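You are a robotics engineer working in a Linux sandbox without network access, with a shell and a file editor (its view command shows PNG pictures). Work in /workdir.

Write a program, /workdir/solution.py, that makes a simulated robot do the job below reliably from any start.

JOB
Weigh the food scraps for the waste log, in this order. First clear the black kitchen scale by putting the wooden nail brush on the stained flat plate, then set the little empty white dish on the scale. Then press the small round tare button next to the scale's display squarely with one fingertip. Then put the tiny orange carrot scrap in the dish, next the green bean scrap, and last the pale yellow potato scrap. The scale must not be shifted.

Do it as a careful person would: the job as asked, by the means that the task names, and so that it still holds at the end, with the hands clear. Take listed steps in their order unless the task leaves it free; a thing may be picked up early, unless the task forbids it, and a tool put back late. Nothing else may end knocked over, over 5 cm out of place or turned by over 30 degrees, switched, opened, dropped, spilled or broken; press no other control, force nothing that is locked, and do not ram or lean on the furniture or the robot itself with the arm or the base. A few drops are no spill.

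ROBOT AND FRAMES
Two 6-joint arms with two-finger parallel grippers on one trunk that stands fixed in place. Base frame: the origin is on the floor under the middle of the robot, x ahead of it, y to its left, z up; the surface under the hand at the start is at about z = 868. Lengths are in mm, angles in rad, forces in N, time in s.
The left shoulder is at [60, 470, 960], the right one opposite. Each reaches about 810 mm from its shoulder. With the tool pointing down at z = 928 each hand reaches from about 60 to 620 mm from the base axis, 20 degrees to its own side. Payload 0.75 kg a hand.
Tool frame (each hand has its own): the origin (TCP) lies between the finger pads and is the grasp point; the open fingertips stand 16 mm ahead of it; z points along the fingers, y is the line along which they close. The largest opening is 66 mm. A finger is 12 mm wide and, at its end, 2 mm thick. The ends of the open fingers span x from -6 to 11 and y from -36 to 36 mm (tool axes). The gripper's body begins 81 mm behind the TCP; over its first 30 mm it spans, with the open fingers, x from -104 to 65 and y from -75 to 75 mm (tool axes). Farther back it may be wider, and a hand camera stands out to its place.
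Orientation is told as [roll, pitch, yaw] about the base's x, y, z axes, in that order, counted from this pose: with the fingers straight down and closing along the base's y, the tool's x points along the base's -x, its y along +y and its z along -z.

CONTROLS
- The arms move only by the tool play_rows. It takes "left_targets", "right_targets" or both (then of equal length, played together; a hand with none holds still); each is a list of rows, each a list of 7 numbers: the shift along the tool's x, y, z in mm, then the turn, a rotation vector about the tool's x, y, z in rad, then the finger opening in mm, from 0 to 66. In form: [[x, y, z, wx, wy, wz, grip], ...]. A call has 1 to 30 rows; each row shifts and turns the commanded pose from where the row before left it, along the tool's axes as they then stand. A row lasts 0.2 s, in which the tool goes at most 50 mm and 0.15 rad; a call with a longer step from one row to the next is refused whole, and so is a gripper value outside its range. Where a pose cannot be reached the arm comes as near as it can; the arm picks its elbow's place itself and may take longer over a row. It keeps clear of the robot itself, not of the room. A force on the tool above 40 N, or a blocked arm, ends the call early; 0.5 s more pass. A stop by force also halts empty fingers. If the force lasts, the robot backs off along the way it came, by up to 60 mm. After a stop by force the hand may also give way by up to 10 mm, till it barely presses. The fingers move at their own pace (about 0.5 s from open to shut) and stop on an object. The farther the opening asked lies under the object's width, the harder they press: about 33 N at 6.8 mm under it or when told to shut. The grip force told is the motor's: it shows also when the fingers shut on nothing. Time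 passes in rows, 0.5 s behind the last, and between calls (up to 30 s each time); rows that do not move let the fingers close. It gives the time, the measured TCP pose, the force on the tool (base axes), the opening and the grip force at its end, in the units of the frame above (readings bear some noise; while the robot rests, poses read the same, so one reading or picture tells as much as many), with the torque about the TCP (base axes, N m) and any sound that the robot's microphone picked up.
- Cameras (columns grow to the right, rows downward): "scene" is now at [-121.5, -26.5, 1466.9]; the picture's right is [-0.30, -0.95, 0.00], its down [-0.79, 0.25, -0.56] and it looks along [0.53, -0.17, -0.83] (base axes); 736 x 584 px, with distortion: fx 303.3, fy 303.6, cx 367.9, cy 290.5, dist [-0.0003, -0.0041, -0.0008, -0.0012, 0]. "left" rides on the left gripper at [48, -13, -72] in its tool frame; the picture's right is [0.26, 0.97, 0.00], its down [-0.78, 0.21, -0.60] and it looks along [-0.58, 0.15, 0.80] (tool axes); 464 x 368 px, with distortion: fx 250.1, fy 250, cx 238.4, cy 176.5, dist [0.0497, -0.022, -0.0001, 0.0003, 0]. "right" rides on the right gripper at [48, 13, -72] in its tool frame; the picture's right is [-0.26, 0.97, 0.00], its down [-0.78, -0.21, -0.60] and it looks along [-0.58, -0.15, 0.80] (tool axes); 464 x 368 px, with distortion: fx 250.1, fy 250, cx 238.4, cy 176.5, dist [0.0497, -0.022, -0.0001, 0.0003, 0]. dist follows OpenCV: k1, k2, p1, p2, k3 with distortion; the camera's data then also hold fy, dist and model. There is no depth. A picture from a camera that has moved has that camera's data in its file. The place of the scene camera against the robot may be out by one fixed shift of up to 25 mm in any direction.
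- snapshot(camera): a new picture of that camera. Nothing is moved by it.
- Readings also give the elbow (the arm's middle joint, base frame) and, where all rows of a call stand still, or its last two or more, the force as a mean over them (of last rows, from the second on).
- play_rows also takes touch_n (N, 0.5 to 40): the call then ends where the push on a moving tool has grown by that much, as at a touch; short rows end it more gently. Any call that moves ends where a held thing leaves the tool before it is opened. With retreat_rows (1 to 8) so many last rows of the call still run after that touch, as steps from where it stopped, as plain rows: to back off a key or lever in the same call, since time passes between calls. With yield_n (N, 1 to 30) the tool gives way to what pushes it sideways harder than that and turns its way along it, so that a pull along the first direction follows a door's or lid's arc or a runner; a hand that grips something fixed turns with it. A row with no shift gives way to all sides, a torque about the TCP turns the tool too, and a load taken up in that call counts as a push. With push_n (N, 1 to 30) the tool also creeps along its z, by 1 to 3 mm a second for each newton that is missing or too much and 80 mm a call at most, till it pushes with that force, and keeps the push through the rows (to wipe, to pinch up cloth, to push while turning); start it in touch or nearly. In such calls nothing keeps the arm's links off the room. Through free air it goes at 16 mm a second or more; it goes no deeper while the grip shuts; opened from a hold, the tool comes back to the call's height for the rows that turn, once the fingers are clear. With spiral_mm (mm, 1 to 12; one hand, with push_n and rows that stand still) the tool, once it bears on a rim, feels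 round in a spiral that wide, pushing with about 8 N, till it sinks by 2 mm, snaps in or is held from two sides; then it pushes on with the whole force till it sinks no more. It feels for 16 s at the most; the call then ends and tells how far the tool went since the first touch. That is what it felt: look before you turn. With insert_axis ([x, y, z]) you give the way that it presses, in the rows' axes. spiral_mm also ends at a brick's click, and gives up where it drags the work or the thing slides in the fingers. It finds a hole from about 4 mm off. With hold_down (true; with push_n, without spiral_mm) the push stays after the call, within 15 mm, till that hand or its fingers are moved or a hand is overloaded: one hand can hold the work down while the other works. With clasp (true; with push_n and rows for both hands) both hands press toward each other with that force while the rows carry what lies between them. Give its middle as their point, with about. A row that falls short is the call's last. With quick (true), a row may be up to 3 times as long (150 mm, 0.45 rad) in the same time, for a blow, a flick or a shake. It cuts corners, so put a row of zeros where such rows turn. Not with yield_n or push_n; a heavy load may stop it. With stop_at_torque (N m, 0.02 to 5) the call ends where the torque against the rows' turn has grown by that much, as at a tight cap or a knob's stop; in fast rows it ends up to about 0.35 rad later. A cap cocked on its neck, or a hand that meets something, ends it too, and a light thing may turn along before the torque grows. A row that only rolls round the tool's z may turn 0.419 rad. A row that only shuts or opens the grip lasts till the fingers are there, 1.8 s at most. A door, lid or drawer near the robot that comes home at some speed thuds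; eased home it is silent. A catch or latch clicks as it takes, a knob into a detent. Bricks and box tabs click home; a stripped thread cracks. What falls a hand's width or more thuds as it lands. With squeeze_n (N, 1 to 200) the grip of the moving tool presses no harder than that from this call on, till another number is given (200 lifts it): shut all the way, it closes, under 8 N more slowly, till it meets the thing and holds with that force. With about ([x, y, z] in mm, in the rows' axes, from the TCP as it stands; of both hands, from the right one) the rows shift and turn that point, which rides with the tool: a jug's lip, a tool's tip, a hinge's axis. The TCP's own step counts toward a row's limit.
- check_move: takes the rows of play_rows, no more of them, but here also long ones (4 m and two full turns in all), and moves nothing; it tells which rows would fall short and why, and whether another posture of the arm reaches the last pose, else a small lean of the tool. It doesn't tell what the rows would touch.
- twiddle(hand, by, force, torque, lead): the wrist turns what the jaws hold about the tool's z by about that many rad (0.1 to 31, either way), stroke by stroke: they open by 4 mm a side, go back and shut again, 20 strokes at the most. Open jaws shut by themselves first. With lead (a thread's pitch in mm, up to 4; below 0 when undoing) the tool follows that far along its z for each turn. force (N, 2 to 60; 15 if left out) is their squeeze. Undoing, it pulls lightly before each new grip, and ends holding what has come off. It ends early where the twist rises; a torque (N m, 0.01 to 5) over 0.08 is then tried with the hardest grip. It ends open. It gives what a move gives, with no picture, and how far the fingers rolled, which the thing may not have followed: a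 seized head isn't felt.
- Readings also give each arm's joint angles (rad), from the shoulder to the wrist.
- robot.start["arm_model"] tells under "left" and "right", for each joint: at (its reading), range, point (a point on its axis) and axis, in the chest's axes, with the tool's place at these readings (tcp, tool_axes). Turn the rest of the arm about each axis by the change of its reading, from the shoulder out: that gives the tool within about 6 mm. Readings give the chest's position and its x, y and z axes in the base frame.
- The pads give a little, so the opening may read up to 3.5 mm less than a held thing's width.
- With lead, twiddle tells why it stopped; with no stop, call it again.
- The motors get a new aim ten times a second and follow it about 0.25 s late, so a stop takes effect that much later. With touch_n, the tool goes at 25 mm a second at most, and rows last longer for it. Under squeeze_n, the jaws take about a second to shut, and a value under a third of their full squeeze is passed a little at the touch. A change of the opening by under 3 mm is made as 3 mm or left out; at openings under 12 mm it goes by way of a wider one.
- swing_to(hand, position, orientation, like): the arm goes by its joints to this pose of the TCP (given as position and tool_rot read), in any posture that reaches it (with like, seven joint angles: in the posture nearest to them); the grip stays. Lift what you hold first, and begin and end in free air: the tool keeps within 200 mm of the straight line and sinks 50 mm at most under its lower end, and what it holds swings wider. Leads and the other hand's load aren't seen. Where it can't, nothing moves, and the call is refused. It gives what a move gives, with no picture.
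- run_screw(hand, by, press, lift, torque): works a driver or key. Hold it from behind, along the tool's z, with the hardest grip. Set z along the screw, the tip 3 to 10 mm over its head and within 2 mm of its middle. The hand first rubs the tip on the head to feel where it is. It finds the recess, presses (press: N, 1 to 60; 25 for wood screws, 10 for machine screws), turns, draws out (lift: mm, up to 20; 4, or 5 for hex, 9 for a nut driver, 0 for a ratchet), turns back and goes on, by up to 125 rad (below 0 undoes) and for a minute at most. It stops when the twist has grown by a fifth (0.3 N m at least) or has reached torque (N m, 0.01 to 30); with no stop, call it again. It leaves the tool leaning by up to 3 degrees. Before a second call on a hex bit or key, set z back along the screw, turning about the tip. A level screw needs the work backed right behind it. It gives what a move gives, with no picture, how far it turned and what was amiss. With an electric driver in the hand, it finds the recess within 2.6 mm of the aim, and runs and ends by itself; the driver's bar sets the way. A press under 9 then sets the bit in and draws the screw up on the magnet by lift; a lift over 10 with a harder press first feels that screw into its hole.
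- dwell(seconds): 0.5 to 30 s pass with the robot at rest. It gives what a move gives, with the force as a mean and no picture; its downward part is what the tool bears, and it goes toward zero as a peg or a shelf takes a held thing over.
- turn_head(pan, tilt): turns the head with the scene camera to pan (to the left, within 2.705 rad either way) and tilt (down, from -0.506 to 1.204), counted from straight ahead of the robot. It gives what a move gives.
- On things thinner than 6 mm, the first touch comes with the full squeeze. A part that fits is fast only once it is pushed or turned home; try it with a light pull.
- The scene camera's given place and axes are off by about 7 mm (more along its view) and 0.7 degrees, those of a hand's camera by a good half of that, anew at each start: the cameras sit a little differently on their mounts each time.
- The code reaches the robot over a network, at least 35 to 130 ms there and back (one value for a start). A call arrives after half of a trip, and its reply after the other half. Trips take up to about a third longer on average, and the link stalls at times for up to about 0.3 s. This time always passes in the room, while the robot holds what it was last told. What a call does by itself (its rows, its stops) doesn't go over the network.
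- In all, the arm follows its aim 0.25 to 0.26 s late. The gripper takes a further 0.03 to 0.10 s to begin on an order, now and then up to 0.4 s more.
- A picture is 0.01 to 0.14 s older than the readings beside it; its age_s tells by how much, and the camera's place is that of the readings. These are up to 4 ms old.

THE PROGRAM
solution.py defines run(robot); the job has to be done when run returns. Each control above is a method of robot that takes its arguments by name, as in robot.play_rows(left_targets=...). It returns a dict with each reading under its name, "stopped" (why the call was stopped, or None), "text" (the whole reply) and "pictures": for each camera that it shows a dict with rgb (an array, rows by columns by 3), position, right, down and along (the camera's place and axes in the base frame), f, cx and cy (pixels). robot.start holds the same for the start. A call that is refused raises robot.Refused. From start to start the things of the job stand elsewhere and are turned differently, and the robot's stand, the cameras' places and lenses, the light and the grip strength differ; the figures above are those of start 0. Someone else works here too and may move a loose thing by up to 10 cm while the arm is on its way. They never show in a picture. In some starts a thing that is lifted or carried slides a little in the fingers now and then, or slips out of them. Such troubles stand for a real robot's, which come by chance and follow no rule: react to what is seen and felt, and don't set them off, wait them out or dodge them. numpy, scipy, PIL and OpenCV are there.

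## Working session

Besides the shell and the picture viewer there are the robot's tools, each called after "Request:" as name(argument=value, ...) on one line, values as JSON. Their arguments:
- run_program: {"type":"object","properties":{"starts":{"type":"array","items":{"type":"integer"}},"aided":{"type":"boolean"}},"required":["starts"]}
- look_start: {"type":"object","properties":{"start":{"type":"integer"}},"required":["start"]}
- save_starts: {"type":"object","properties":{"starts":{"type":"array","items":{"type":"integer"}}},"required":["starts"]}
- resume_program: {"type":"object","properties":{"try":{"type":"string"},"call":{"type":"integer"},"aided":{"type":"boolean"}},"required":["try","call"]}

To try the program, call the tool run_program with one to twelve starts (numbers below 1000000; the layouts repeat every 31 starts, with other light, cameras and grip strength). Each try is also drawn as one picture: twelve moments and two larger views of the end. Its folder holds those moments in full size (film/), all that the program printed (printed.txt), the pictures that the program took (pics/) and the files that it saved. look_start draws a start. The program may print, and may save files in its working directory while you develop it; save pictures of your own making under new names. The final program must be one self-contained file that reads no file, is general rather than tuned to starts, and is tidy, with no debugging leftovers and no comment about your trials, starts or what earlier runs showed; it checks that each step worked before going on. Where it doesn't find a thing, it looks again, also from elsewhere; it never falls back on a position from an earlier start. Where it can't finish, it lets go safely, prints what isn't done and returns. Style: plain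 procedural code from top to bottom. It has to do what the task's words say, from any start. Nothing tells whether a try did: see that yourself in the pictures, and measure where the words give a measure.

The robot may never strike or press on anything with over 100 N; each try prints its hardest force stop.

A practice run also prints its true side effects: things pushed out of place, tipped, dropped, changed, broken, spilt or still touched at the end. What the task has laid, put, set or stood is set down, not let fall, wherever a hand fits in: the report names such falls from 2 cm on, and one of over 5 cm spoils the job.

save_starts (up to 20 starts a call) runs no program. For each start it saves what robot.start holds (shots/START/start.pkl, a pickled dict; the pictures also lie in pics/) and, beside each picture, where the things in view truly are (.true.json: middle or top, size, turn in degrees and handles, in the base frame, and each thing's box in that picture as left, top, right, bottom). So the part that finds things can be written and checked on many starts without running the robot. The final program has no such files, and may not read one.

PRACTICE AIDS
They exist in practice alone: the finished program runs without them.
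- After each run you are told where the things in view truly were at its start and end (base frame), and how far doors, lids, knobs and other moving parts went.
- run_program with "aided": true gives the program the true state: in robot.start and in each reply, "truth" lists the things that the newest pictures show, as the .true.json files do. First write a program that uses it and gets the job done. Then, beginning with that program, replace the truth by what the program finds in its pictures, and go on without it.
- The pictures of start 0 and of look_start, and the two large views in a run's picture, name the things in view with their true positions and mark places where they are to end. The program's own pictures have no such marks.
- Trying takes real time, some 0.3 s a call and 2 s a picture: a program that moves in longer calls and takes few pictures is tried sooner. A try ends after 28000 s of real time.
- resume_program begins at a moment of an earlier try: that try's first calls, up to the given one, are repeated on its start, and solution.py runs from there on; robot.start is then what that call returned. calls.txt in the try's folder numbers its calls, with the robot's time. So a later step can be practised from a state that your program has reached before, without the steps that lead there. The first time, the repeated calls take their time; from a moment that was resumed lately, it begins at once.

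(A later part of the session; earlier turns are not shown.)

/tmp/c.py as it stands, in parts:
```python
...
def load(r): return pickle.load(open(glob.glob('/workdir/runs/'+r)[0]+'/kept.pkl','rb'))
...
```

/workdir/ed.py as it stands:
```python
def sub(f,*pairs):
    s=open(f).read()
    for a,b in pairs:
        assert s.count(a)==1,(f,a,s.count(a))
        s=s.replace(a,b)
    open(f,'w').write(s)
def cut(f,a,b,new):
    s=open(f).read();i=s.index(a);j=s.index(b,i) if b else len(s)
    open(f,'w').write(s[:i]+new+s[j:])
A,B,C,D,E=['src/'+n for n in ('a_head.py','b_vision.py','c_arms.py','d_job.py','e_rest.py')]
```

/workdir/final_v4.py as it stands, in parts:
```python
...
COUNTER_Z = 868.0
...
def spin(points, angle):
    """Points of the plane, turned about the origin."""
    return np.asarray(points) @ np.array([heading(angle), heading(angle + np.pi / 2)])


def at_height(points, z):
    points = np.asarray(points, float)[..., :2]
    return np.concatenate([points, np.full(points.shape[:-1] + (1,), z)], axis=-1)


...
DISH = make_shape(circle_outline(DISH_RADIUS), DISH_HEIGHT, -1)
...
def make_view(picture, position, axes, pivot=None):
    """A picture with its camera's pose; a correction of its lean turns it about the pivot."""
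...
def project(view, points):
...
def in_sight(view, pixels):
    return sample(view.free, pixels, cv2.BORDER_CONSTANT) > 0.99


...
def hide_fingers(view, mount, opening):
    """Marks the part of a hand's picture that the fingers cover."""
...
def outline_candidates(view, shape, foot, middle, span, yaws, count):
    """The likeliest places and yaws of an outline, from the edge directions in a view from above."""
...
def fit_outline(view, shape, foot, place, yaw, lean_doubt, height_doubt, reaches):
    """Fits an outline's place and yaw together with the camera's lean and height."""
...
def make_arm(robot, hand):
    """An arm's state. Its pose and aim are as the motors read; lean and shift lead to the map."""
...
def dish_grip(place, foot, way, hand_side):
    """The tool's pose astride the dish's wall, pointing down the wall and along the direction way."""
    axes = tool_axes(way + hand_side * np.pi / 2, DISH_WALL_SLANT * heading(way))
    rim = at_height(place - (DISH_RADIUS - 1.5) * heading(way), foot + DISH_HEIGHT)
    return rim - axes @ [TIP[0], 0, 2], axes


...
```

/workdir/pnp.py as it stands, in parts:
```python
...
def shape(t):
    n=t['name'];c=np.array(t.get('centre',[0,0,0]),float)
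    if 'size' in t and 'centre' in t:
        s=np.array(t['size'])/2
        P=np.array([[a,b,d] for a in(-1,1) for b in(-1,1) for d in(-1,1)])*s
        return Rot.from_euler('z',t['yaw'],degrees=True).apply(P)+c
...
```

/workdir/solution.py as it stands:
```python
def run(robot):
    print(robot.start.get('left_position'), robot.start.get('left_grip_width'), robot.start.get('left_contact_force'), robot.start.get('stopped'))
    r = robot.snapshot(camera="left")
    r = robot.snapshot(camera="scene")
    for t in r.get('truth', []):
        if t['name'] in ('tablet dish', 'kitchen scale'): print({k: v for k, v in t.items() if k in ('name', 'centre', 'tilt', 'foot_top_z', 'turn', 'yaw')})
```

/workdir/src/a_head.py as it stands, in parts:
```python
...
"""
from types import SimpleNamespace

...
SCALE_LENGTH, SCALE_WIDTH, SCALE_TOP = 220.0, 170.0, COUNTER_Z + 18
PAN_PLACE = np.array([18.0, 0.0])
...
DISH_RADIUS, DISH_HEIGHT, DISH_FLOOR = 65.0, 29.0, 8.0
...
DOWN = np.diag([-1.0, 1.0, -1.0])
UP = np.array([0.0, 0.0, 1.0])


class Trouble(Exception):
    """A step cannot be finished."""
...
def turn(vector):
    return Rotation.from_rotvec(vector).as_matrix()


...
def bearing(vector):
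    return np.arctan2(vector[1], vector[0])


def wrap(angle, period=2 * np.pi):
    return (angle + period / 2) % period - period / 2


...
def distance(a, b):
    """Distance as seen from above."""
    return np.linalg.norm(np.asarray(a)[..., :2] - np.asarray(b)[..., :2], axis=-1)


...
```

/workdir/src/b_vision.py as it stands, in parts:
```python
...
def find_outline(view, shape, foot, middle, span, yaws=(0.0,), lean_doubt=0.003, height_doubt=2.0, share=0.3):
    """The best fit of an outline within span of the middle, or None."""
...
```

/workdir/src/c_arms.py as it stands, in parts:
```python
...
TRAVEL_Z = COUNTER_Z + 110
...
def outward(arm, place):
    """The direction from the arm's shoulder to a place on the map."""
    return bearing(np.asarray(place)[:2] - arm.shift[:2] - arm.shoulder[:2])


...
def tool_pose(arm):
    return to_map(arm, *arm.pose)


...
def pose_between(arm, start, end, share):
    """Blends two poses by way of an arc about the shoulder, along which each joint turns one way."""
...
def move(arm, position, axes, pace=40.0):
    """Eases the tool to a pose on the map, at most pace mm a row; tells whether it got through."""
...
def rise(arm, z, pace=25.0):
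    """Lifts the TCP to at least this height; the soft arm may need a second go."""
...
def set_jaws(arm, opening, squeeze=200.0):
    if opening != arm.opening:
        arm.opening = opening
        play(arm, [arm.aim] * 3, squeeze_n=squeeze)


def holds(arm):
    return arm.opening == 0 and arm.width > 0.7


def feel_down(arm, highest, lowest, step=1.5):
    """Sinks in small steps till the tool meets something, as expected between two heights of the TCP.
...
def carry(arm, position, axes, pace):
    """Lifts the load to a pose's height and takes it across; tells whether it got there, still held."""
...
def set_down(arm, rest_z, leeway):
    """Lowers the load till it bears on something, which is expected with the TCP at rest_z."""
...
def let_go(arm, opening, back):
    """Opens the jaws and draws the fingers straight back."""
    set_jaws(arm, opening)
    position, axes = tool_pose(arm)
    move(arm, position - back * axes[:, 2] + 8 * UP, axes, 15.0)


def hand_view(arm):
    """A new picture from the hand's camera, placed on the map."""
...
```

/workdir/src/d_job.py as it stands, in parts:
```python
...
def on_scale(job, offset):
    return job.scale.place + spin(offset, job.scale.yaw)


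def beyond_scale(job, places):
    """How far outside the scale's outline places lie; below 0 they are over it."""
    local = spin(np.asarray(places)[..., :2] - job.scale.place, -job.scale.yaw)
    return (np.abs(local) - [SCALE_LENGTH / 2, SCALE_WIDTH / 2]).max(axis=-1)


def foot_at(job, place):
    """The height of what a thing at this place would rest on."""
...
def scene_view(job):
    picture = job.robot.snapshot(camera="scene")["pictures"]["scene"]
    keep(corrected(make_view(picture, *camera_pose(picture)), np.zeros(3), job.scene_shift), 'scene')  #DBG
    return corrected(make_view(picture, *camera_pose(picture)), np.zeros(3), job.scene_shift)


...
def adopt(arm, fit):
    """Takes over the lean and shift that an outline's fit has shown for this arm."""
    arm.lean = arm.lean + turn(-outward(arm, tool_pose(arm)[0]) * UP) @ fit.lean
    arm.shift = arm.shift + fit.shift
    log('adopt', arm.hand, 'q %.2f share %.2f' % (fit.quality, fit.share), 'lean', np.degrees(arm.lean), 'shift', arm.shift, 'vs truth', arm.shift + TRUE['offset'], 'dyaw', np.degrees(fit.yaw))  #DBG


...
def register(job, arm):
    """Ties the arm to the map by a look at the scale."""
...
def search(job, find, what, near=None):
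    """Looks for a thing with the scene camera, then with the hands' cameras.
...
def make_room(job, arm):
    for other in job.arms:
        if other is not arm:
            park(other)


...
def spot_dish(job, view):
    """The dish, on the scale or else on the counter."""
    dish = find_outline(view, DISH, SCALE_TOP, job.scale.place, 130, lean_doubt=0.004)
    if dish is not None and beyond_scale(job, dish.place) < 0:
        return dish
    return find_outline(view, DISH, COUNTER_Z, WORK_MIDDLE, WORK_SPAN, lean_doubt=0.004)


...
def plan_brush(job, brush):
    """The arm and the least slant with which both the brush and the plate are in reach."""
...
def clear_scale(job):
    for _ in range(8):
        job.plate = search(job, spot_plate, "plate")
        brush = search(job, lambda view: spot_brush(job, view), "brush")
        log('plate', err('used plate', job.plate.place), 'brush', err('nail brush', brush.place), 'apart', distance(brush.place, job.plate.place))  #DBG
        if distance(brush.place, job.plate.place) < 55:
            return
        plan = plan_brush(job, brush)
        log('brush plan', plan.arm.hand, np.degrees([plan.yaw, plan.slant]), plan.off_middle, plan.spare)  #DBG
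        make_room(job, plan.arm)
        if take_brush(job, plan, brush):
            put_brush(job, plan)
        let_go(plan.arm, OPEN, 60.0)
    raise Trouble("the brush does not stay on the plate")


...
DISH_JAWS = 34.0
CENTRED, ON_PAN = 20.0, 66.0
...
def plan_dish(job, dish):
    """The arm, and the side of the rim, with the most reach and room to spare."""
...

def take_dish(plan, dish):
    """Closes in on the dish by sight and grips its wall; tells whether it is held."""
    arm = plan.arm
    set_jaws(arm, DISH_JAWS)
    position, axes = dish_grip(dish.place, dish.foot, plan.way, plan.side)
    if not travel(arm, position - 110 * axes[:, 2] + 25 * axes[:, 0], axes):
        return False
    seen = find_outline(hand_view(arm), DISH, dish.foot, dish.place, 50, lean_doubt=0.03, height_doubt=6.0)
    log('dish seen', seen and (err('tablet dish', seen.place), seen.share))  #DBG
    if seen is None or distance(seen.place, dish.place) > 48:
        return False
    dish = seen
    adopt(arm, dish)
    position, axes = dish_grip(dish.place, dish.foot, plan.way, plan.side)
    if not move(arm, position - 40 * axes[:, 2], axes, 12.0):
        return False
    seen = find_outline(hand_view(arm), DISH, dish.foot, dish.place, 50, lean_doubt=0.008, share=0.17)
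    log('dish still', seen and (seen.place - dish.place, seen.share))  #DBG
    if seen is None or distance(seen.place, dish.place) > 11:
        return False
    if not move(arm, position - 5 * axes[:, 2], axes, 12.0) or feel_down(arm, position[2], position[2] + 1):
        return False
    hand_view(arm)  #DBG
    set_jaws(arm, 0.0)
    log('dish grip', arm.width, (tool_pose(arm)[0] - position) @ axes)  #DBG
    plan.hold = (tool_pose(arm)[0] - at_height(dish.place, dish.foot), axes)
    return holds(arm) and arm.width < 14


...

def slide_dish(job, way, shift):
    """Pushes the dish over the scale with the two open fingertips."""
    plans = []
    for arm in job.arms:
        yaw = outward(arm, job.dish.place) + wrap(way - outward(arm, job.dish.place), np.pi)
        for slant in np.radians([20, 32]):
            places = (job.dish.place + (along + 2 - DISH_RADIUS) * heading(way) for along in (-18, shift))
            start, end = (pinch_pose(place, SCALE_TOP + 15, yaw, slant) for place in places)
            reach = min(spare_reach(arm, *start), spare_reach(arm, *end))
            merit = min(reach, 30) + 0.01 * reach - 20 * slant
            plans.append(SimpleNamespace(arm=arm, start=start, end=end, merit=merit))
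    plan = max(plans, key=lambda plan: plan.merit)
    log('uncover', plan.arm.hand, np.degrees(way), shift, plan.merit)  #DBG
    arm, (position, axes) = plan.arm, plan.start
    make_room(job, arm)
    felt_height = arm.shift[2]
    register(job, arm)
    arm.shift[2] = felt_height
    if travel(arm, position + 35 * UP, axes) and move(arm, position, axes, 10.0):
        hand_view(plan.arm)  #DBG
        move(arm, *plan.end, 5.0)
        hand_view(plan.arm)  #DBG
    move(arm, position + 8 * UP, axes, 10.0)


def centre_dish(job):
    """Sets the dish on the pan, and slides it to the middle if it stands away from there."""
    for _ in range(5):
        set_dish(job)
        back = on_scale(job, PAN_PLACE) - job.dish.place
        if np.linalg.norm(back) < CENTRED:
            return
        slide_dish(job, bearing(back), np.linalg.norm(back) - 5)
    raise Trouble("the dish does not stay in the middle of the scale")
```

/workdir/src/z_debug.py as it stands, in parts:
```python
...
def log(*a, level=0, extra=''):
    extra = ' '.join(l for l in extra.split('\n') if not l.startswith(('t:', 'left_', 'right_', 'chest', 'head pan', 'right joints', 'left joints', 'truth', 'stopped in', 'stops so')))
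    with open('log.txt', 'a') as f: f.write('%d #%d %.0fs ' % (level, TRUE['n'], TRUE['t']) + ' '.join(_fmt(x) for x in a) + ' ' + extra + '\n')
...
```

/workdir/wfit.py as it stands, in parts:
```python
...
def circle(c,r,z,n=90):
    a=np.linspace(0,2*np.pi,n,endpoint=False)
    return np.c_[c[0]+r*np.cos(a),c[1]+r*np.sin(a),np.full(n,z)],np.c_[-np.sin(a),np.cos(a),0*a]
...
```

View /workdir/v/a.png

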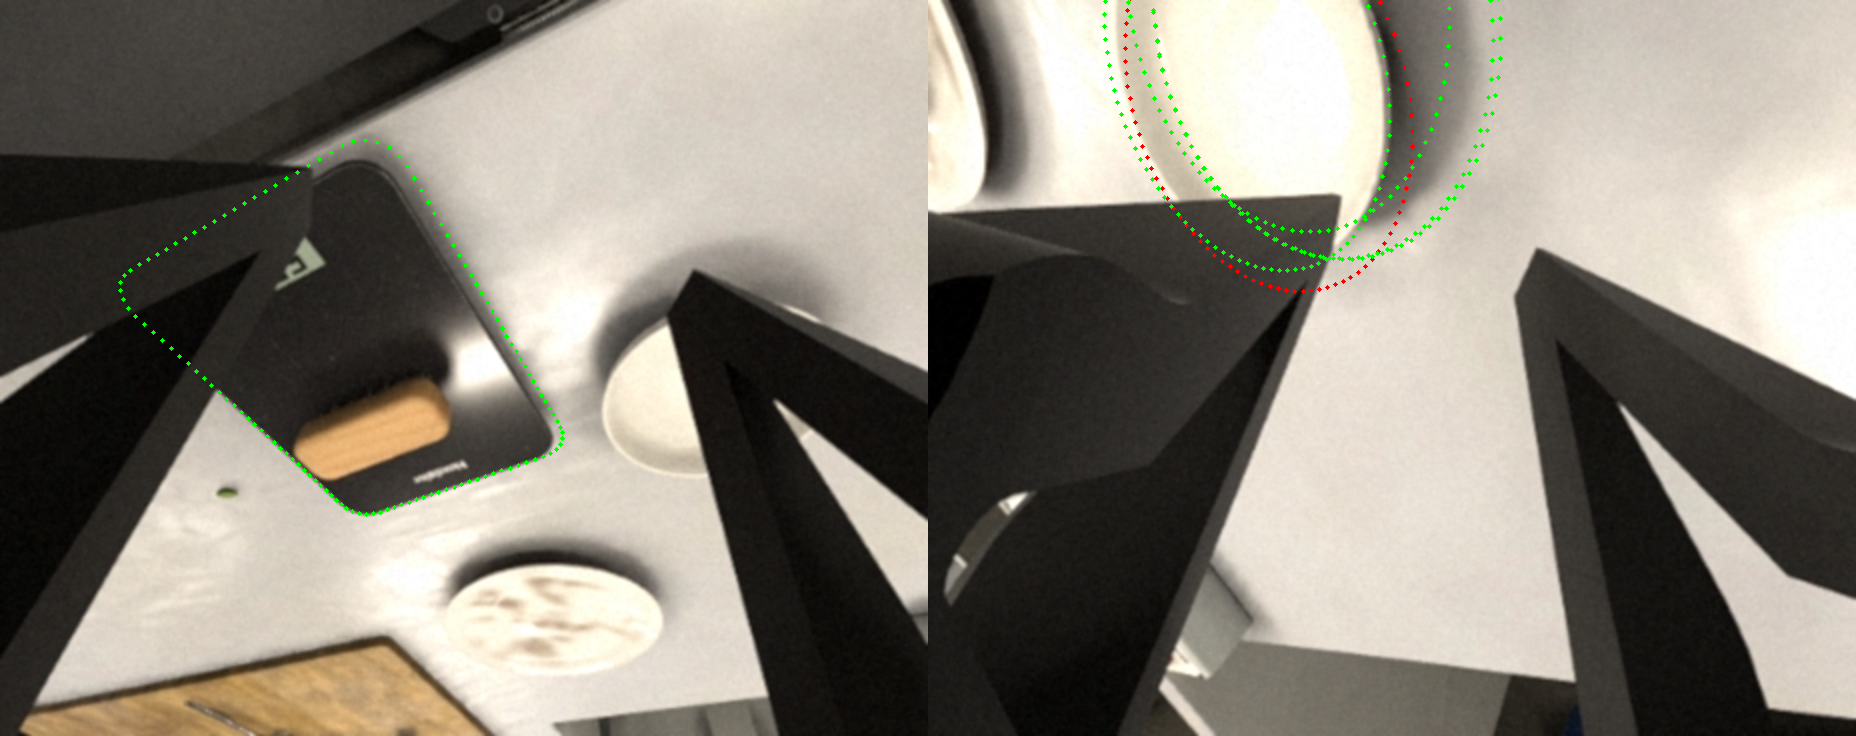

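```bash
cd /workdir && cat > /tmp/q2.py <<'E'
import pickle,sys,cv2,numpy as np
sys.path.insert(0,'/workdir')
from final_v4 import *
S=pickle.load(open('shots/1000/start.pkl','rb'))
robot=SimpleNamespace(start=S)
for hand,side in (('left',1),('right',-1)):
    arm=make_arm(robot,hand)
    mount=(arm.mount[0]+[-7,0,7],arm.mount[1])
    pos,axes=dish_grip(np.array([400.,0]),COUNTER_Z,0.,side)
    inward=np.sign((at_height([400,0],COUNTER_Z+29)-pos)@axes[:,1])
    rim=at_height(np.array([400,0])+DISH.points,COUNTER_Z+29)
    print(hand,inward,(at_height([400,0],COUNTER_Z+29)-pos)@axes)
    if hand=='right': break
    for jaws in (34,66):
      for back in (110,140):
        row=[]
        for ahead in (25,45,65,85):
            r=[]
            for aside in (0,20,40,60):
                p=pos-back*axes[:,2]+ahead*axes[:,0]+aside*inward*axes[:,1]
                v=make_view(S['pictures'][hand],p+axes@mount[0],axes@mount[1],p);hide_fingers(v,mount,jaws)
                r.append('%.2f'%in_sight(v,project(v,rim)).mean())
            row.append(f'a{ahead}: '+' '.join(r))
        print(jaws,back,' | '.join(row))
E
python3 /tmp/q2.py; grep -h "dish seen" runs/02[3-9]*/log.txt runs/04*/log.txt | grep -v None | sed 's/.*e\[//; s/[])]//g' | awk '{x+=$1;y+=$2;xx+=$1*$1;yy+=$2*$2;s+=$3;n++; if($3<0.4)l++}END{print n,x/n,y/n,sqrt(xx/n),sqrt(yy/n),s/n,l}'; grep -h "dish still" runs/02[3-9]*/log.txt runs/04*/log.txt | grep -v None | sed 's/.*(\[//; s/[])]//g' | awk '{x+=$1;y+=$2;xx+=$1*$1;yy+=$2*$2;s+=$3;n++}END{print n,x/n,y/n,sqrt(xx/n),sqrt(yy/n),s/n}';  grep -c "dish still None" runs/02[3-9]*/log.txt runs/04*/log.txt | grep -v ":0"
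```

```text
left -1.0 [  3.5        -56.57891429  30.82839673]
34 110 a25: 0.51 0.60 0.69 0.69 | a45: 0.66 0.81 0.84 0.78 | a65: 0.71 0.78 0.81 0.71 | a85: 0.67 0.73 0.76 0.69
34 140 a25: 0.54 0.62 0.69 0.77 | a45: 0.67 0.82 0.86 0.82 | a65: 0.74 0.79 0.82 0.78 | a85: 0.71 0.76 0.79 0.77
66 110 a25: 0.60 0.68 0.80 0.86 | a45: 0.77 0.89 0.93 1.00 | a65: 0.82 0.86 0.91 1.00 | a85: 0.79 0.82 0.88 1.00
66 140 a25: 0.63 0.71 0.79 0.83 | a45: 0.77 0.91 1.00 1.00 | a65: 0.86 0.89 0.97 1.00 | a85: 0.82 0.86 0.93 1.00
right 1.0 [ 3.5        56.57891429 30.82839673]
82 -0.604878 -1.43293 3.49281 3.65842 0.528171 1
76 0.360526 -0.0657895 9.12489 9.24932 0.343553
runs/024_start19/log.txt:1
runs/025_start33/log.txt:1
runs/025_start37/log.txt:2
runs/029_start57/log.txt:1
runs/042_start2044/log.txt:1
```

```bash
cd /workdir && python3 - <<'E'
L=[l.split() for l in open('runs/041_start2030/calls.txt') if l[0].isdigit()]
t=0;o=[]
for l in L:
    d=float(l[1])-t;t=float(l[1])
    o.append(('#%s:'%l[0] if int(l[0])%10==0 else '')+('S' if l[3]=='snapshot' else '%.1f'%d))
print(' '.join(o))
E
grep -h "^2" runs/042_start2030/log.txt | python3 -c "
import sys,re,numpy as np
R=[]
for l in sys.stdin:
    f=eval(re.findall(r'\[[^\]]*\]',l)[2]);R.append((np.linalg.norm(f),l.split()[1],l.split()[4],f))
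print(sorted(R)[-8:])"; grep "^0" runs/042_start2030/log.txt | grep "touch\|pressed" | cut -c1-170
```

```text
5.0 3.5 1.3 S 6.0 S 3.1 S 6.1 #10:3.6 S 3.6 S 5.6 S S 5.7 S 2.2 #20:S 2.4 1.4 1.8 4.9 S 2.5 0.8 0.8 0.8 #30:0.9 0.8 0.8 0.8 0.8 0.9 0.8 0.8 1.9 2.8 #40:1.6 5.7 S S S 2.0 4.1 S 3.6 S #50:2.5 0.8 0.8 0.8 0.9 1.6 2.5 5.3 1.8 0.9 #60:0.8 0.8 0.8 0.8 0.9 0.8 0.8 0.9 0.8 0.8 #70:0.8 0.9 0.8 0.8 0.8 0.9 1.2 2.4 1.5 5.7 #80:S 5.3 1.3 S 2.1 S 1.6 0.8 0.9 0.8 #90:0.8 0.9 0.8 0.9 0.8 0.8 0.9 0.8 1.0 2.7 #100:1.4 1.8 1.3 S 1.8 5.7 S S S 4.4 #110:S 1.5 4.9 S 2.3 S 1.7 0.8 0.9 0.8 #120:0.8 0.8 0.9 0.8 0.8 0.8 0.9 S 2.1 1.7 #130:2.9 2.3 3.3 S 3.3 0.8 0.8 0.9 0.8 0.8 #140:0.9 0.9 0.8 0.9 0.8 0.8 0.9 0.8 2.7 2.9 #150:2.6 1.8 S 5.3 S S S 3.9 S 1.5 #160:2.7 S 2.3 S 1.7 0.8 0.8 0.8 0.9 0.8 #170:0.9 0.8 0.8 0.9 0.8 0.8 0.8 0.9 S 6.3 #180:2.9 4.3 S 3.1 0.8 0.8 0.9 0.8 0.8 0.8 #190:0.9 0.8 0.8 0.8 0.9 0.8 1.8 3.1 2.6 2.3 #200:S 5.6 S S S 3.9 S 1.6 6.0 S #210:2.3 S 1.7 0.9 0.8 0.8 0.8 1.0 0.8 0.8 #220:0.8 0.9 0.8 S 2.7 2.9 4.5 S 3.5 0.9 #230:0.8 0.8 0.8 0.9 0.8 0.8 0.8 0.9 0.8 0.8 #240:2.3 3.0 2.7 2.0 S 5.4 S S S 5.7 #250:S 5.4
[(np.float64(23.000217390276987), '#104', 'right', [-8.9, -20.4, -5.8]), (np.float64(23.616519641979426), '#12', 'right', [-9.3, -19.0, -10.5]), (np.float64(25.078676201107587), '#258', 'right', [-11.3, -20.5, -9.0]), (np.float64(25.544079548889602), '#43', 'right', [20.5, 15.2, -1.1]), (np.float64(26.669458187222325), '#185', 'right', [-15.0, -21.5, -4.9]), (np.float64(27.09797040370367), '#7', 'left', [-9.9, 22.7, -11.0]), (np.float64(27.658994920278648), '#202', 'right', [15.3, 22.3, 5.8]), (np.float64(30.883328836121276), '#25', 'right', [-24.9, -17.6, -4.9])]
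0 #39 70s touch right at 905.5 in 914.82 880.82 steps [ 1.3  1.4  1.8  1.3  2.1  0.1 -0.   0.1] trail 10.27 push 9.60 6.00 
0 #60 102s no touch left 899.36 steps [-0.1  0.4  1.   0.9  1.7  0.5] 
0 #75 120s touch left at 921.2 in 925.76 913.76 steps [1.8 1.7 1.2 1.8 1.5 0.3 0.2 0.3] trail 9.42 push 7.50 4.90 
0 #99 152s touch right at 904.3 in 911.00 891.00 steps [2.2 1.7 0.5 1.5 1.2 0.4 0.1 0.2] trail 10.00 push 18.20 8.50 
0 #100 153s pressed [ 2.8  0.8 -0.9] 20.70 
0 #128 192s touch right at 886.2 in 892.00 870.00 steps [ 1.8  1.7  1.3  1.2  1.8  1.3  0.7 -0. ] trail 7.50 push 17.00 7.00 
0 #149 220s touch right at 910.6 in 920.20 901.20 steps [ 0.4  2.2  1.1  1.5  2.4  0.4  0.1 -0. ] trail 8.78 push 15.40 6.60 
0 #179 259s touch right at 884.1 in 892.00 870.00 steps [ 1.3  1.7  1.5  1.5  1.8  0.7  0.1 -0. ] trail 9.77 push 18.90 6.60 
0 #197 282s touch right at 909.8 in 919.00 900.00 steps [ 1.7  1.3  1.   2.   2.   0.4 -0.   0.1] trail 9.56 push 12.50 4.60 
0 #227 325s touch right at 883.7 in 892.00 870.00 steps [ 1.   1.3  2.1  1.2  1.2  0.1 -0.   0.2] trail 10.53 push 20.10 9.50 
0 #246 349s touch right at 910.2 in 919.00 900.00 steps [ 2.1  1.1  1.8  1.2  1.7  0.2 -0.  -0. ] trail 10.39 push 16.80 10.20 
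```

```bash
cd /workdir && sed -i 's/for jaws in (34,66)/for jaws in (34,)/; s/for back in (110,140)/for back in (40,50,60)/; s/for ahead in (25,45,65,85)/for ahead in (0,10,20,30)/; s/for aside in (0,20,40,60)/for aside in (0,10,20)/' /tmp/q2.py && python3 /tmp/q2.py; for r in 024_start19 025_start33 025_start37 029_start57; do grep "^0" runs/$r/log.txt | grep "dish" | cut -c1-70 | head -9 | tr '\n' '|'; echo; done; grep -h "dish still" runs/02[4-9]*/log.txt runs/04*/log.txt | grep -v None | sed 's/.*(\[//; s/[])]//g' | awk '{printf "%.0f/%.2f ", sqrt($1*$1+$2*$2), $3}'
```

```text
left -1.0 [  3.5        -56.57891429  30.82839673]
34 40 a0: 0.37 0.41 0.46 | a10: 0.40 0.46 0.50 | a20: 0.43 0.48 0.52 | a30: 0.49 0.54 0.59
34 50 a0: 0.38 0.41 0.47 | a10: 0.41 0.47 0.50 | a20: 0.44 0.50 0.53 | a30: 0.49 0.54 0.59
34 60 a0: 0.39 0.43 0.49 | a10: 0.41 0.47 0.50 | a20: 0.46 0.50 0.56 | a30: 0.50 0.56 0.60
right 1.0 [ 3.5        56.57891429 30.82839673]
0 #48 85s dish e[ 0.8 -2.2] 868.00 off pan 291.94 |0 #48 85s dish plan left -24.95 183.03 |0 #51 94s dish seen (e[-1.3 -1.5] 0.54) |0 #53 97s dish still None |0 #58 108s dish e[-0.4 -1.7] 868.00 off pan 201.70 |0 #58 108s dish plan left -37.13 187.05 |0 #61 114s dish seen (e[-1.2 -3. ] 0.58) |0 #63 118s dish still ([-3.6 -4.6] 0.31) |0 #70 125s dish grip 8.40 [-0.1  1.1 -0.1] |
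0 #47 80s dish e[-5.7 -5.1] 868.00 off pan 239.60 |0 #47 80s dish plan left -38.06 100.59 |0 #50 89s dish seen (e[-3.  -2.8] 0.50) |0 #52 92s dish still None |0 #57 102s dish e[-6.6 -5.7] 868.00 off pan 238.89 |0 #57 102s dish plan left -38.20 100.92 |0 #60 109s dish seen (e[-3.5 -2.2] 0.53) |0 #62 113s dish still ([-4.6 -5.1] 0.36) |0 #67 119s dish grip 7.00 [-0.5  0.7 -0.5] |
0 #50 86s dish e[-3.2 -3.2] 868.00 off pan 226.76 |0 #50 86s dish plan left -34.11 220.98 |0 #53 94s dish seen (e[1.9 3.4] 0.50) |0 #55 98s dish still None |0 #60 108s dish e[-3.4 -3.2] 868.00 off pan 226.75 |0 #60 108s dish plan left -34.13 222.32 |0 #63 115s dish seen (e[1.8 2.7] 0.50) |0 #65 118s dish still None |0 #70 129s dish e[-3.3 -3.1] 868.00 off pan 226.82 |
0 #46 78s dish e[-4.3 -8.3] 868.00 off pan 171.91 |0 #46 78s dish plan left -14.84 270.92 |0 #49 87s dish seen (e[-0.7  0.8] 0.58) |0 #51 90s dish still None |0 #56 101s dish e[ -6.9 -11.9] 868.00 off pan 217.31 |0 #56 101s dish plan left -7.81 268.80 |0 #59 110s dish seen (e[0.2 1.8] 0.57) |0 #61 114s dish still ([1.2 2.2] 0.34) |0 #67 120s dish grip 7.00 [-0.8  1.1 -0.6] |
50/0.34 5/0.24 1/0.28 5/0.36 6/0.31 3/0.32 5/0.32 3/0.39 2/0.23 7/0.36 3/0.39 8/0.27 0/0.34 3/0.36 1/0.31 4/0.32 1/0.39 4/0.42 6/0.34 3/0.34 4/0.37 3/0.37 2/0.27 2/0.28 1/0.38 3/0.38 4/0.29 3/0.34 2/0.33 4/0.34 67/0.60 2/0.36 1/0.38 8/0.39 1/0.32 2/0.34 4/0.34 2/0.40 2/0.30 2/0.23 2/0.37 2/0.37 4/0.43 2/0.32 3/0.37 1/0.38 1/0.37 5/0.38 2/0.27 2/0.29 2/0.30 8/0.36 3/0.34 1/0.41 5/0.37 4/0.30 3/0.31 4/0.30 2/0.41 7/0.37 1/0.34 70/0.38 0/0.34 3/0.40 2/0.31 4/0.42 
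```

```bash
cd /workdir && cat > /tmp/x.py <<'E'
from ed import *
s=open(D).read()
a=s.index('def take_dish(plan, dish):');b=s.index('def slide_dish(')
new='''def sight_dish(plan, dish, looks, pace, **doubts):
    """The dish as seen from the first of these places that shows it, each counted from the grip on its wall."""
    position, axes = dish_grip(dish.place, dish.foot, plan.way, plan.side)
    for along, inward, back in looks:
        if not move(plan.arm, position + axes @ [along, -plan.side * inward, -back], axes, pace):
            break
        seen = find_outline(hand_view(plan.arm), DISH, dish.foot, dish.place, 50, **doubts)
        log('dish seen' if back > 80 else 'dish still', seen and (err('tablet dish', seen.place) if back > 80 else seen.place - dish.place, seen.share))  #DBG
        if seen is not None:
            return seen
    return None


def take_dish(plan, dish):
    """Closes in on the dish by sight and grips its wall; tells whether it is held."""
    arm = plan.arm
    set_jaws(arm, DISH_JAWS)
    rise(arm, TRAVEL_Z, 40.0)
    seen = sight_dish(plan, dish, ((48, 32, 110), (70, 55, 145), (25, 0, 110)), 40.0, lean_doubt=0.03, height_doubt=6.0)
    if seen is None or distance(seen.place, dish.place) > 48:
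        return False
    dish = seen
    adopt(arm, dish)
    seen = sight_dish(plan, dish, ((0, 0, 40), (25, 8, 55)), 12.0, lean_doubt=0.008, share=0.17)
    if seen is None or distance(seen.place, dish.place) > 11:
        return False
    position, axes = dish_grip(dish.place, dish.foot, plan.way, plan.side)
    if not move(arm, position - 5 * axes[:, 2], axes, 12.0) or feel_down(arm, position[2], position[2] + 1):
        return False
    hand_view(arm)  #DBG
    set_jaws(arm, 0.0)
    log('dish grip', arm.width, (tool_pose(arm)[0] - position) @ axes)  #DBG
    plan.hold = (tool_pose(arm)[0] - at_height(dish.place, dish.foot), axes)
    return holds(arm) and arm.width < 14


def put_dish(job, plan):
    """Carries the dish to the pan and sets it down.

    A dish that tips in the jaws changes their width. It would ram the scale's side, so it is set down short of it.
    """
    arm, (offset, axes), width = plan.arm, plan.hold, plan.arm.width

    def dish_place(pose):
        return (pose[0] - pose[1] @ axes.T @ offset)[:2]

    pan = on_scale(job, PAN_PLACE)
    swing = turn(wrap(outward(arm, pan) - plan.way) * UP)
    end = at_height(pan, SCALE_TOP + 32) + swing @ offset, swing @ axes
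    start = at_height(tool_pose(arm)[0], end[0][2]), axes
    path = [pose_between(arm, start, end, share) for share in np.linspace(0.1, 1, 28)]
    short = [pose for pose in path if beyond_scale(job, dish_place(pose)) > DISH_RADIUS]
    rise(arm, end[0][2], 12.0)
    for pose in short[-1:] + [end]:
        log('dish width', arm.width - width, dish_place(tool_pose(arm)))  #DBG
        if abs(arm.width - width) > 1.8 or not carry(arm, *pose, 18.0):
            break
    hand_view(arm); scene_view(job); log('dish carried', TRUE['now'].get('tablet dish'))  #DBG
    if holds(arm):
        set_down(arm, foot_at(job, dish_place(tool_pose(arm))) + offset[2], 3)
    hand_view(arm); log('dish set', TRUE['now'].get('tablet dish'))  #DBG


def set_dish(job):
    """Sees to it that the dish stands on the scale's pan; tells whether it had to act."""
    for attempt in count():
        job.dish = search(job, lambda view: spot_dish(job, view), "dish", job.dish and job.dish.place)
        log('dish', err('tablet dish', job.dish.place), job.dish.foot, 'off pan', distance(job.dish.place, on_scale(job, PAN_PLACE)))  #DBG
        if distance(job.dish.place, on_scale(job, PAN_PLACE)) < ON_PAN:
            return attempt > 0
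        if attempt == ATTEMPTS:
            raise Trouble("the dish does not get onto the scale")
        plan = plan_dish(job, job.dish)
        log('dish plan', plan.arm.hand, np.degrees(plan.way), plan.reach)  #DBG
        make_room(job, plan.arm)
        if attempt % 3 == 2:
            register(job, plan.arm)
        if take_dish(plan, job.dish):
            put_dish(job, plan)
        let_go(plan.arm, 22.0, 50.0)


'''
open(D,'w').write(s[:a]+new+s[b:])
sub(D,('''    for _ in range(8):
        job.plate = search''','''    for attempt in count():
        job.plate = search'''),
('''            return
        plan = plan_brush(job, brush)
''','''            return
        if attempt == ATTEMPTS:
            raise Trouble("the brush does not get onto the plate")
        plan = plan_brush(job, brush)
'''),
('''    raise Trouble("the brush does not stay on the plate")
''',''),
('''    for _ in range(5):
        set_dish(job)
''','''    for attempt in count():
        set_dish(job)
'''),
('''        slide_dish(job, bearing(back), np.linalg.norm(back) - 5)
    raise Trouble("the dish does not stay in the middle of the scale")
''','''        if attempt == ATTEMPTS:
            raise Trouble("the dish does not stay in the middle of the scale")
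        slide_dish(job, bearing(back), np.linalg.norm(back) - 5)
'''))
sub(A,('from types import','from itertools import count\nfrom types import'),
('''UP = np.array([0.0, 0.0, 1.0])
''','''UP = np.array([0.0, 0.0, 1.0])

ATTEMPTS = 8
'''))
E
PYTHONPATH=.:$PYTHONPATH python3 /tmp/x.py && grep -n "\bcount\b" src/[a-e]_*.py | cut -c1-120
```

```text
src/a_head.py:7:from itertools import count
src/a_head.py:15:# The things of the job. Places on the scale count from its middle, x away from its display.
src/a_head.py:80:def circle_outline(radius, count=90):
src/a_head.py:81:    normals = heading(np.linspace(0, 2 * np.pi, count, endpoint=False)).T
src/b_vision.py:95:        for first, count in ((0, 14), (2, 8), (3, 14)):
src/b_vision.py:97:            points.append(finger[first] + np.linspace(0.12, 0.88, count)[:, None] * edge)
src/b_vision.py:98:            tangents.append(np.tile(side * edge / np.linalg.norm(edge), (count, 1)))
src/b_vision.py:137:def outline_candidates(view, shape, foot, middle, span, yaws, count):
src/b_vision.py:155:    for _ in range(count):
src/b_vision.py:164:    count = len(shape.points)
src/b_vision.py:189:                           share=fitting / count, quality=fitting / max(seen, 1))
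src/b_vision.py:221:    count, labels, stats, _ = cv2.connectedComponentsWithStats(mask.astype(np.uint8))
src/b_vision.py:222:    return [labels == k for k in range(1, count) if stats[k, cv2.CC_STAT_AREA] >= 60]
src/c_arms.py:130:    count = int(1.6 * max(length / pace, sweep / 0.11)) + 2
src/c_arms.py:134:    for share in (1 - np.cos(np.linspace(0, np.pi, count + 1)[1:])) / 2:
src/d_job.py:305:    for attempt in count():
src/d_job.py:421:    for attempt in count():
src/d_job.py:465:    for attempt in count():
```

```bash
cd /workdir && sed -i 's/^from itertools import count$/import itertools/' src/a_head.py && sed -i 's/for attempt in count():/for attempt in itertools.count():/' src/d_job.py && cat build.py && ls src && cat > src/zz_tilt.py <<'E'

_set_jaws = set_jaws
_WEAK = [9.0, 14.0]
def set_jaws(arm, opening, squeeze=200.0):
    if opening == 0 and _sys._getframe(1).f_code.co_name == 'take_dish' and _WEAK:
        squeeze = _WEAK.pop(0); log('INJECT weak', squeeze)
    _set_jaws(arm, opening, squeeze)
def tare(job):
    raise Trouble('test ends')
E
```

```text
import sys,glob
s=''.join(open(f).read() for f in sorted(glob.glob('src/[a-y]_*.py')))
if 'final' in sys.argv: s=''.join(l for l in s.splitlines(True) if not l.rstrip().endswith('#DBG'))
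else:
    s+=open('src/z_debug.py').read()
    for a in sys.argv[1:]: s+=open(f'src/zz_{a}.py').read()
compile(s,'solution.py','exec');open('solution.py','w').write(s)
a_head.py
b_vision.py
c_arms.py
d_job.py
e_rest.py
z_debug.py
zz_edge.py
zz_inject.py
zz_pinch.py
zz_slide.py
```

```bash
cd /workdir && python3 build.py tilt
```

```text
(no output)
```

Request:
run_program(starts=[2015,2044,37], aided=true)

```text
start 2015: the program ran to its end; ended at 143 s after 91 calls; force stops 0; side effects: none; picture: runs/045_start2015/film.png
truly, at the start (base frame, mm): nail brush middle [342.0, -137.0, 903.0], turned -86.0 degrees; used plate middle [640.0, -128.0, 878.0], turned 53.0 degrees; tablet dish middle [407.0, 52.0, 883.0], turned -166.0 degrees; kitchen scale pan top [342.0, -137.0, 886.0], turned -86.0 degrees; kitchen scale tare button middle [242.0, -199.0, 887.0], slid to -0.0 (shut 0.0, open 2.0); carrot scrap middle [324.0, -388.0, 871.0], turned 53.0 degrees; bean scrap middle [388.0, -303.0, 871.0], turned 76.0 degrees; potato scrap middle [405.0, -484.0, 871.0], turned 180.0 degrees; kitchen scale middle [324.0, -138.0, 877.0], turned -86.0 degrees; dial middle [290.0, -454.0, 916.0], turned to 0.0 degrees (shut 0.0, open 355.0); kitchen timer middle [290.0, -454.0, 885.0], turned -90.0 degrees
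truly, at the end (base frame, mm): nail brush middle [631.0, -131.0, 891.0], turned -149.0 degrees; used plate middle [640.0, -128.0, 878.0], turned 53.0 degrees; tablet dish middle [346.0, -121.0, 901.0], turned -176.0 degrees; kitchen scale pan top [342.0, -137.0, 886.0], turned -86.0 degrees; kitchen scale tare button middle [242.0, -199.0, 887.0], slid to -0.0 (shut 0.0, open 2.0); carrot scrap middle [324.0, -388.0, 871.0], turned 53.0 degrees; potato scrap middle [405.0, -484.0, 871.0], turned 180.0 degrees; kitchen scale middle [324.0, -138.0, 877.0], turned -86.0 degrees; dial middle [290.0, -454.0, 916.0], turned to 0.0 degrees (shut 0.0, open 355.0); kitchen timer middle [290.0, -454.0, 885.0], turned -90.0 degrees
truly, parts that move: kitchen scale tare button slides from 0 (shut) to 2 (open) mm: -0 at the start, -0 to -0 on the way, -0 at the end; dial turns from 0 (shut) to 355 (open) degrees: 0 at the start, 0 to 0 on the way, 0 at the end; top bench drawer unit drawer slides from 0 (shut) to 475 (open) mm: 0 at the start, 0 to 0 on the way, 0 at the end; second bench drawer unit drawer slides from 0 (shut) to 475 (open) mm: 0 at the start, 0 to 0 on the way, 0 at the end; red stop button slides from 0 (shut) to 4 (open) mm: -0 at the start, -0 to -0 on the way, -0 at the end; green wash button slides from 0 (shut) to 4 (open) mm: -0 at the start, -0 to -0 on the way, -0 at the end
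Stopped: test ends. Not done: tare, carrot scrap in the dish, bean scrap in the dish, potato scrap in the dish, last check.

start 2044: the program ran to its end; ended at 129 s after 83 calls; force stops 0; side effects: none; picture: runs/045_start2044/film.png
truly, at the start (base frame, mm): nail brush middle [415.0, -50.0, 903.0], turned -90.0 degrees; used plate middle [658.0, -48.0, 878.0], turned 84.0 degrees; tablet dish middle [491.0, 174.0, 883.0], turned -19.0 degrees; kitchen scale pan top [415.0, -50.0, 886.0], turned -90.0 degrees; kitchen scale tare button middle [311.0, -105.0, 887.0], slid to -0.0 (shut 0.0, open 2.0); carrot scrap middle [403.0, -261.0, 871.0], turned 5.0 degrees; bean scrap middle [368.0, -164.0, 871.0], turned 22.0 degrees; potato scrap middle [539.0, -296.0, 871.0], turned -152.0 degrees; kitchen scale middle [397.0, -50.0, 877.0], turned -90.0 degrees; dial middle [357.0, -330.0, 916.0], turned to 0.0 degrees (shut 0.0, open 355.0); kitchen timer middle [357.0, -330.0, 885.0], turned -90.0 degrees
truly, at the end (base frame, mm): nail brush middle [651.0, -56.0, 891.0], turned -143.0 degrees; used plate middle [658.0, -48.0, 878.0], turned 84.0 degrees; tablet dish middle [418.0, -49.0, 901.0], turned -39.0 degrees; kitchen scale pan top [415.0, -50.0, 886.0], turned -90.0 degrees; kitchen scale tare button middle [311.0, -105.0, 887.0], slid to -0.0 (shut 0.0, open 2.0); kitchen scale middle [397.0, -50.0, 877.0], turned -90.0 degrees; dial middle [357.0, -330.0, 916.0], turned to 0.0 degrees (shut 0.0, open 355.0); kitchen timer middle [357.0, -330.0, 885.0], turned -90.0 degrees
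truly, parts that move: kitchen scale tare button slides from 0 (shut) to 2 (open) mm: -0 at the start, -0 to -0 on the way, -0 at the end; dial turns from 0 (shut) to 355 (open) degrees: 0 at the start, 0 to 0 on the way, 0 at the end; top bench drawer unit drawer slides from 0 (shut) to 475 (open) mm: 0 at the start, 0 to 0 on the way, 0 at the end; second bench drawer unit drawer slides from 0 (shut) to 475 (open) mm: 0 at the start, 0 to 0 on the way, 0 at the end; red stop button slides from 0 (shut) to 4 (open) mm: -0 at the start, -0 to -0 on the way, -0 at the end; green wash button slides from 0 (shut) to 4 (open) mm: -0 at the start, -0 to -0 on the way, -0 at the end; third bench drawer unit drawer slides from 0 (shut) to 475 (open) mm: 0 at the start, 0 to 0 on the way, 0 at the end
Stopped: test ends. Not done: tare, carrot scrap in the dish, bean scrap in the dish, potato scrap in the dish, last check.

start 37: the program ran to its end; ended at 135 s after 87 calls; force stops 0; side effects: none; picture: runs/045_start37/film.png
truly, at the start (base frame, mm): nail brush middle [312.0, 66.0, 903.0], turned -103.0 degrees; used plate middle [581.0, 73.0, 878.0], turned 92.0 degrees; tablet dish middle [311.0, 296.0, 883.0], turned -17.0 degrees; kitchen scale pan top [312.0, 66.0, 886.0], turned -103.0 degrees; kitchen scale tare button middle [198.0, 35.0, 887.0], slid to -0.0 (shut 0.0, open 2.0); carrot scrap middle [343.0, -73.0, 871.0], turned -178.0 degrees; bean scrap middle [441.0, -193.0, 871.0], turned 105.0 degrees; potato scrap middle [393.0, -133.0, 871.0], turned -114.0 degrees; kitchen scale middle [294.0, 70.0, 877.0], turned -103.0 degrees; dial middle [290.0, -209.0, 916.0], turned to 0.0 degrees (shut 0.0, open 355.0); kitchen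 timer middle [290.0, -209.0, 885.0], turned -90.0 degrees; top bench drawer unit drawer middle [468.0, 200.0, 744.0], slid to 0.0 (shut 0.0, open 475.0)
truly, at the end (base frame, mm): nail brush middle [584.0, 84.0, 891.0], turned -36.0 degrees; used plate middle [581.0, 73.0, 878.0], turned 92.0 degrees; tablet dish middle [320.0, 68.0, 901.0], turned -28.0 degrees; kitchen scale pan top [312.0, 66.0, 886.0], turned -103.0 degrees; kitchen scale tare button middle [198.0, 35.0, 887.0], slid to -0.0 (shut 0.0, open 2.0); carrot scrap middle [343.0, -73.0, 871.0], turned -178.0 degrees; kitchen scale middle [294.0, 70.0, 877.0], turned -103.0 degrees; dial middle [290.0, -209.0, 916.0], turned to 0.0 degrees (shut 0.0, open 355.0); kitchen timer middle [290.0, -209.0, 885.0], turned -90.0 degrees
truly, parts that move: kitchen scale tare button slides from 0 (shut) to 2 (open) mm: -0 at the start, -0 to -0 on the way, -0 at the end; dial turns from 0 (shut) to 355 (open) degrees: 0 at the start, 0 to 0 on the way, 0 at the end; top bench drawer unit drawer slides from 0 (shut) to 475 (open) mm: 0 at the start, 0 to 0 on the way, 0 at the end; second bench drawer unit drawer slides from 0 (shut) to 475 (open) mm: 0 at the start, 0 to 0 on the way, 0 at the end; red stop button slides from 0 (shut) to 4 (open) mm: -0 at the start, -0 to -0 on the way, -0 at the end; green wash button slides from 0 (shut) to 4 (open) mm: -0 at the start, -0 to -0 on the way, -0 at the end; belt switch turns from 0 (shut) to 50 (open) degrees: 0 at the start, 0 to 0 on the way, 0 at the end
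Stopped: test ends. Not done: tare, carrot scrap in the dish, bean scrap in the dish, potato scrap in the dish, last check.
```

```bash
cd /workdir && for d in runs/045_*; do echo $d; grep "^0" $d/log.txt | grep "dish\|INJECT\|touch left\|CRASH\|stopped\|heard" | sed 's/^0 #//; s/steps.*//; s/  */ /g' | cut -c1-75 | tr '\n' '|'; echo; done
```

```text
runs/045_start2015
42 71s dish e[-5.5 -3.2] 868.00 off pan 194.74 |42 71s dish plan left -50.17 53.37 |45 79s dish seen None |47 81s dish seen None |49 83s dish seen None |53 91s dish e[-5.5 -3.2] 868.00 off pan 194.79 |53 91s dish plan left -50.17 53.37 |56 98s dish seen None |58 99s dish seen (e[ -1.1 -11.8] 0.80) |60 105s dish still ([-0.4 -3.7] 0.20) |64 109s no touch left 898.35 |65 109s INJECT weak 9.00 |66 112s dish grip 8.50 [-2.6 -0.4 1.1] |68 116s dish width 0.10 [392.5 52.1] |69 117s dish width 0.10 [388. 32.6] |72 121s dish carried [344.0, -121.0, 915.0] tilt 10 z [885.0, 945.0] |83 130s touch left at 913.9 in 924.95 912.95 |85 131s dish set [346.0, -121.0, 902.0] tilt 2 z [884.0, 920.0] |90 142s dish e[3. 0.8] 886.00 off pan 17.96 |
runs/045_start2044
44 77s dish e[-1.4 -4. ] 868.00 off pan 232.35 |44 77s dish plan left -34.68 79.92 |47 84s dish seen (e[ 1.6 -7. ] 0.83) |49 88s dish still ([-4.9 -3.3] 0.40) |53 92s no touch left 899.37 |54 92s INJECT weak 9.00 |55 96s dish grip 8.20 [-0. 0.3 -0.4] |57 99s dish width 0.00 [465.8 185.7] |58 101s dish width 0.00 [459.2 120.8] |61 105s dish carried [416.0, -49.0, 933.0] tilt 1 z [916.0, 950.0] |75 117s touch left at 915.7 in 925.97 913.97 |77 118s dish set [418.0, -48.0, 903.0] tilt 4 z [882.0, 925.0] |82 129s dish e[ 6.1 -0. ] 886.00 off pan 9.15 |
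runs/045_start37
37 69s touch left at 905.5 in 914.10 880.10 |46 81s dish e[-3.8 -3.2] 868.00 off pan 226.75 |46 81s dish plan left -33.90 222.17 |49 89s dish seen (e[1.8 3.1] 0.78) |51 93s dish still ([-7.3 -5.1] 0.21) |55 98s no touch left 898.69 |56 98s INJECT weak 9.00 |57 100s dish grip 8.00 [-0.3 1.8 0.4] |58 103s dish width 0.40 [302.9 283.7] |59 105s dish width 0.40 [319. 202.] |62 109s dish carried [316.0, 70.0, 929.0] tilt 4 z [908.0, 949.0] |80 124s no touch left 910.99 |81 124s dish set [320.0, 69.0, 906.0] tilt 9 z [879.0, 933.0] |86 134s dish e[0.4 1.6] 886.00 off pan 9.51 |
```

```bash
cd /workdir && cat > /tmp/q.py <<'E'
import pickle,sys,cv2,numpy as np
sys.path.insert(0,'/workdir')
from final_v4 import *
np.set_printoptions(precision=1,suppress=True)
def V(k):
    v=SimpleNamespace(**k);v.rgb=v.rgb.astype(np.float32);v.free=v.free.astype(np.float32);v.gray=cv2.GaussianBlur(v.rgb.mean(axis=2),(0,0),0.7);return v
def draw(im,view,shape,foot,place,yaw,col):
    for p in project(view,at_height(place+spin(shape.points,yaw),foot+shape.height)): cv2.circle(im,tuple(np.round(p).astype(int)),1,col,-1)
T=[]
for run,idx in (('045_start2015',(0,1,4,5)),('045_start37',(0,1)),('045_start2044',(0,1))):
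  K=[k for k in pickle.load(open(f'runs/{run}/kept.pkl','rb')) if k['fn']=='sight_dish']
  for i in idx:
    k=K[i];v=V(k);im=k['rgb'][...,::-1].copy()
    place=np.array(k['truth']['tablet dish']['centre'][:2])-k['offset'][:2]
    o=[]
    for p,y in outline_candidates(v,DISH,COUNTER_Z,place,50,(0.,),4):
        f=fit_outline(v,DISH,COUNTER_Z,p,y,0.03,6.,(8,6,4,3,2));o.append((f.share*f.quality,f,p))
    print(run,i,[(str(p-place),str(f.place-place),'%.2f %.2f'%(f.share,f.quality)) for _,f,p in o])
    f=max(o,key=lambda x:x[0])[1]
    draw(im,f.view,DISH,COUNTER_Z,f.place,0,(0,160,0))
    T.append(im[:270])
cv2.imwrite('v/a.png',np.vstack([np.hstack(T[:4]),np.hstack(T[4:])]))
E
python3 /tmp/q.py
```

```text
045_start2015 0 [('[-12.   2.]', '[-3.4 -3.8]', '0.12 0.16'), ('[-24.  -4.]', '[-28.5  -8. ]', '0.08 0.12'), ('[-14. -14.]', '[-14. -14.]', '0.00 0.00'), ('[-2. -6.]', '[ -1.9 -16.3]', '0.29 0.48')]
045_start2015 1 [('[-16. -14.]', '[ -2.5 -17.4]', '0.07 0.08'), ('[-28.  -8.]', '[-22.5  -5.1]', '0.12 0.15'), ('[-18.  -4.]', '[-20.9  -3.6]', '0.10 0.13'), ('[ -6. -10.]', '[ -1.8 -17.3]', '0.08 0.10')]
045_start2015 4 [('[-16. -16.]', '[ -6.5 -16.7]', '0.03 0.04'), ('[-28.  -8.]', '[-26.6  -7.4]', '0.10 0.13'), ('[ -6. -10.]', '[ -4.3 -17.2]', '0.11 0.14'), ('[-18.  -6.]', '[-20.2  -5.4]', '0.10 0.13')]
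045_start2015 5 [('[-34. -12.]', '[-35.4  -9. ]', '0.07 0.22'), ('[-14. -16.]', '[  3.6 -14.6]', '0.19 0.71'), ('[-4.  0.]', '[-4.  0.]', '0.00 0.00'), ('[-24.  -4.]', '[-28.5  -0.2]', '0.04 0.14')]
045_start37 0 [('[4. 4.]', '[1.8 3.1]', '0.78 0.99'), ('[-6. 14.]', '[-8.  14.5]', '0.18 0.23'), ('[-6.  2.]', '[1.8 3.1]', '0.78 0.99'), ('[-6. -8.]', '[ 3.  -8.6]', '0.17 0.20')]
045_start37 1 [('[-34.   2.]', '[-31.9   0.7]', '0.06 0.15'), ('[-12.   8.]', '[-5.5 -3.5]', '0.31 0.97'), ('[-10.  -6.]', '[-5.8 -3.7]', '0.28 0.83'), ('[-40.  -8.]', '[-39.6  -3.6]', '0.08 0.23')]
045_start2044 0 [('[ 4. -6.]', '[ 1.7 -7.1]', '0.83 0.97'), ('[-22.  -2.]', '[-18.1  -6. ]', '0.16 0.19'), ('[-12.   0.]', '[-15.7   1.9]', '0.11 0.14'), ('[ -6. -10.]', '[ 1.6 -7. ]', '0.83 0.97')]
045_start2044 1 [('[ -6. -12.]', '[ -3.7 -10.9]', '0.38 0.81'), ('[-30.  -6.]', '[-29.5  -6.1]', '0.11 0.24'), ('[-32. -16.]', '[-37.2 -11.9]', '0.11 0.27'), ('[-10.  -2.]', '[ -4.2 -11.2]', '0.41 0.90')]
```

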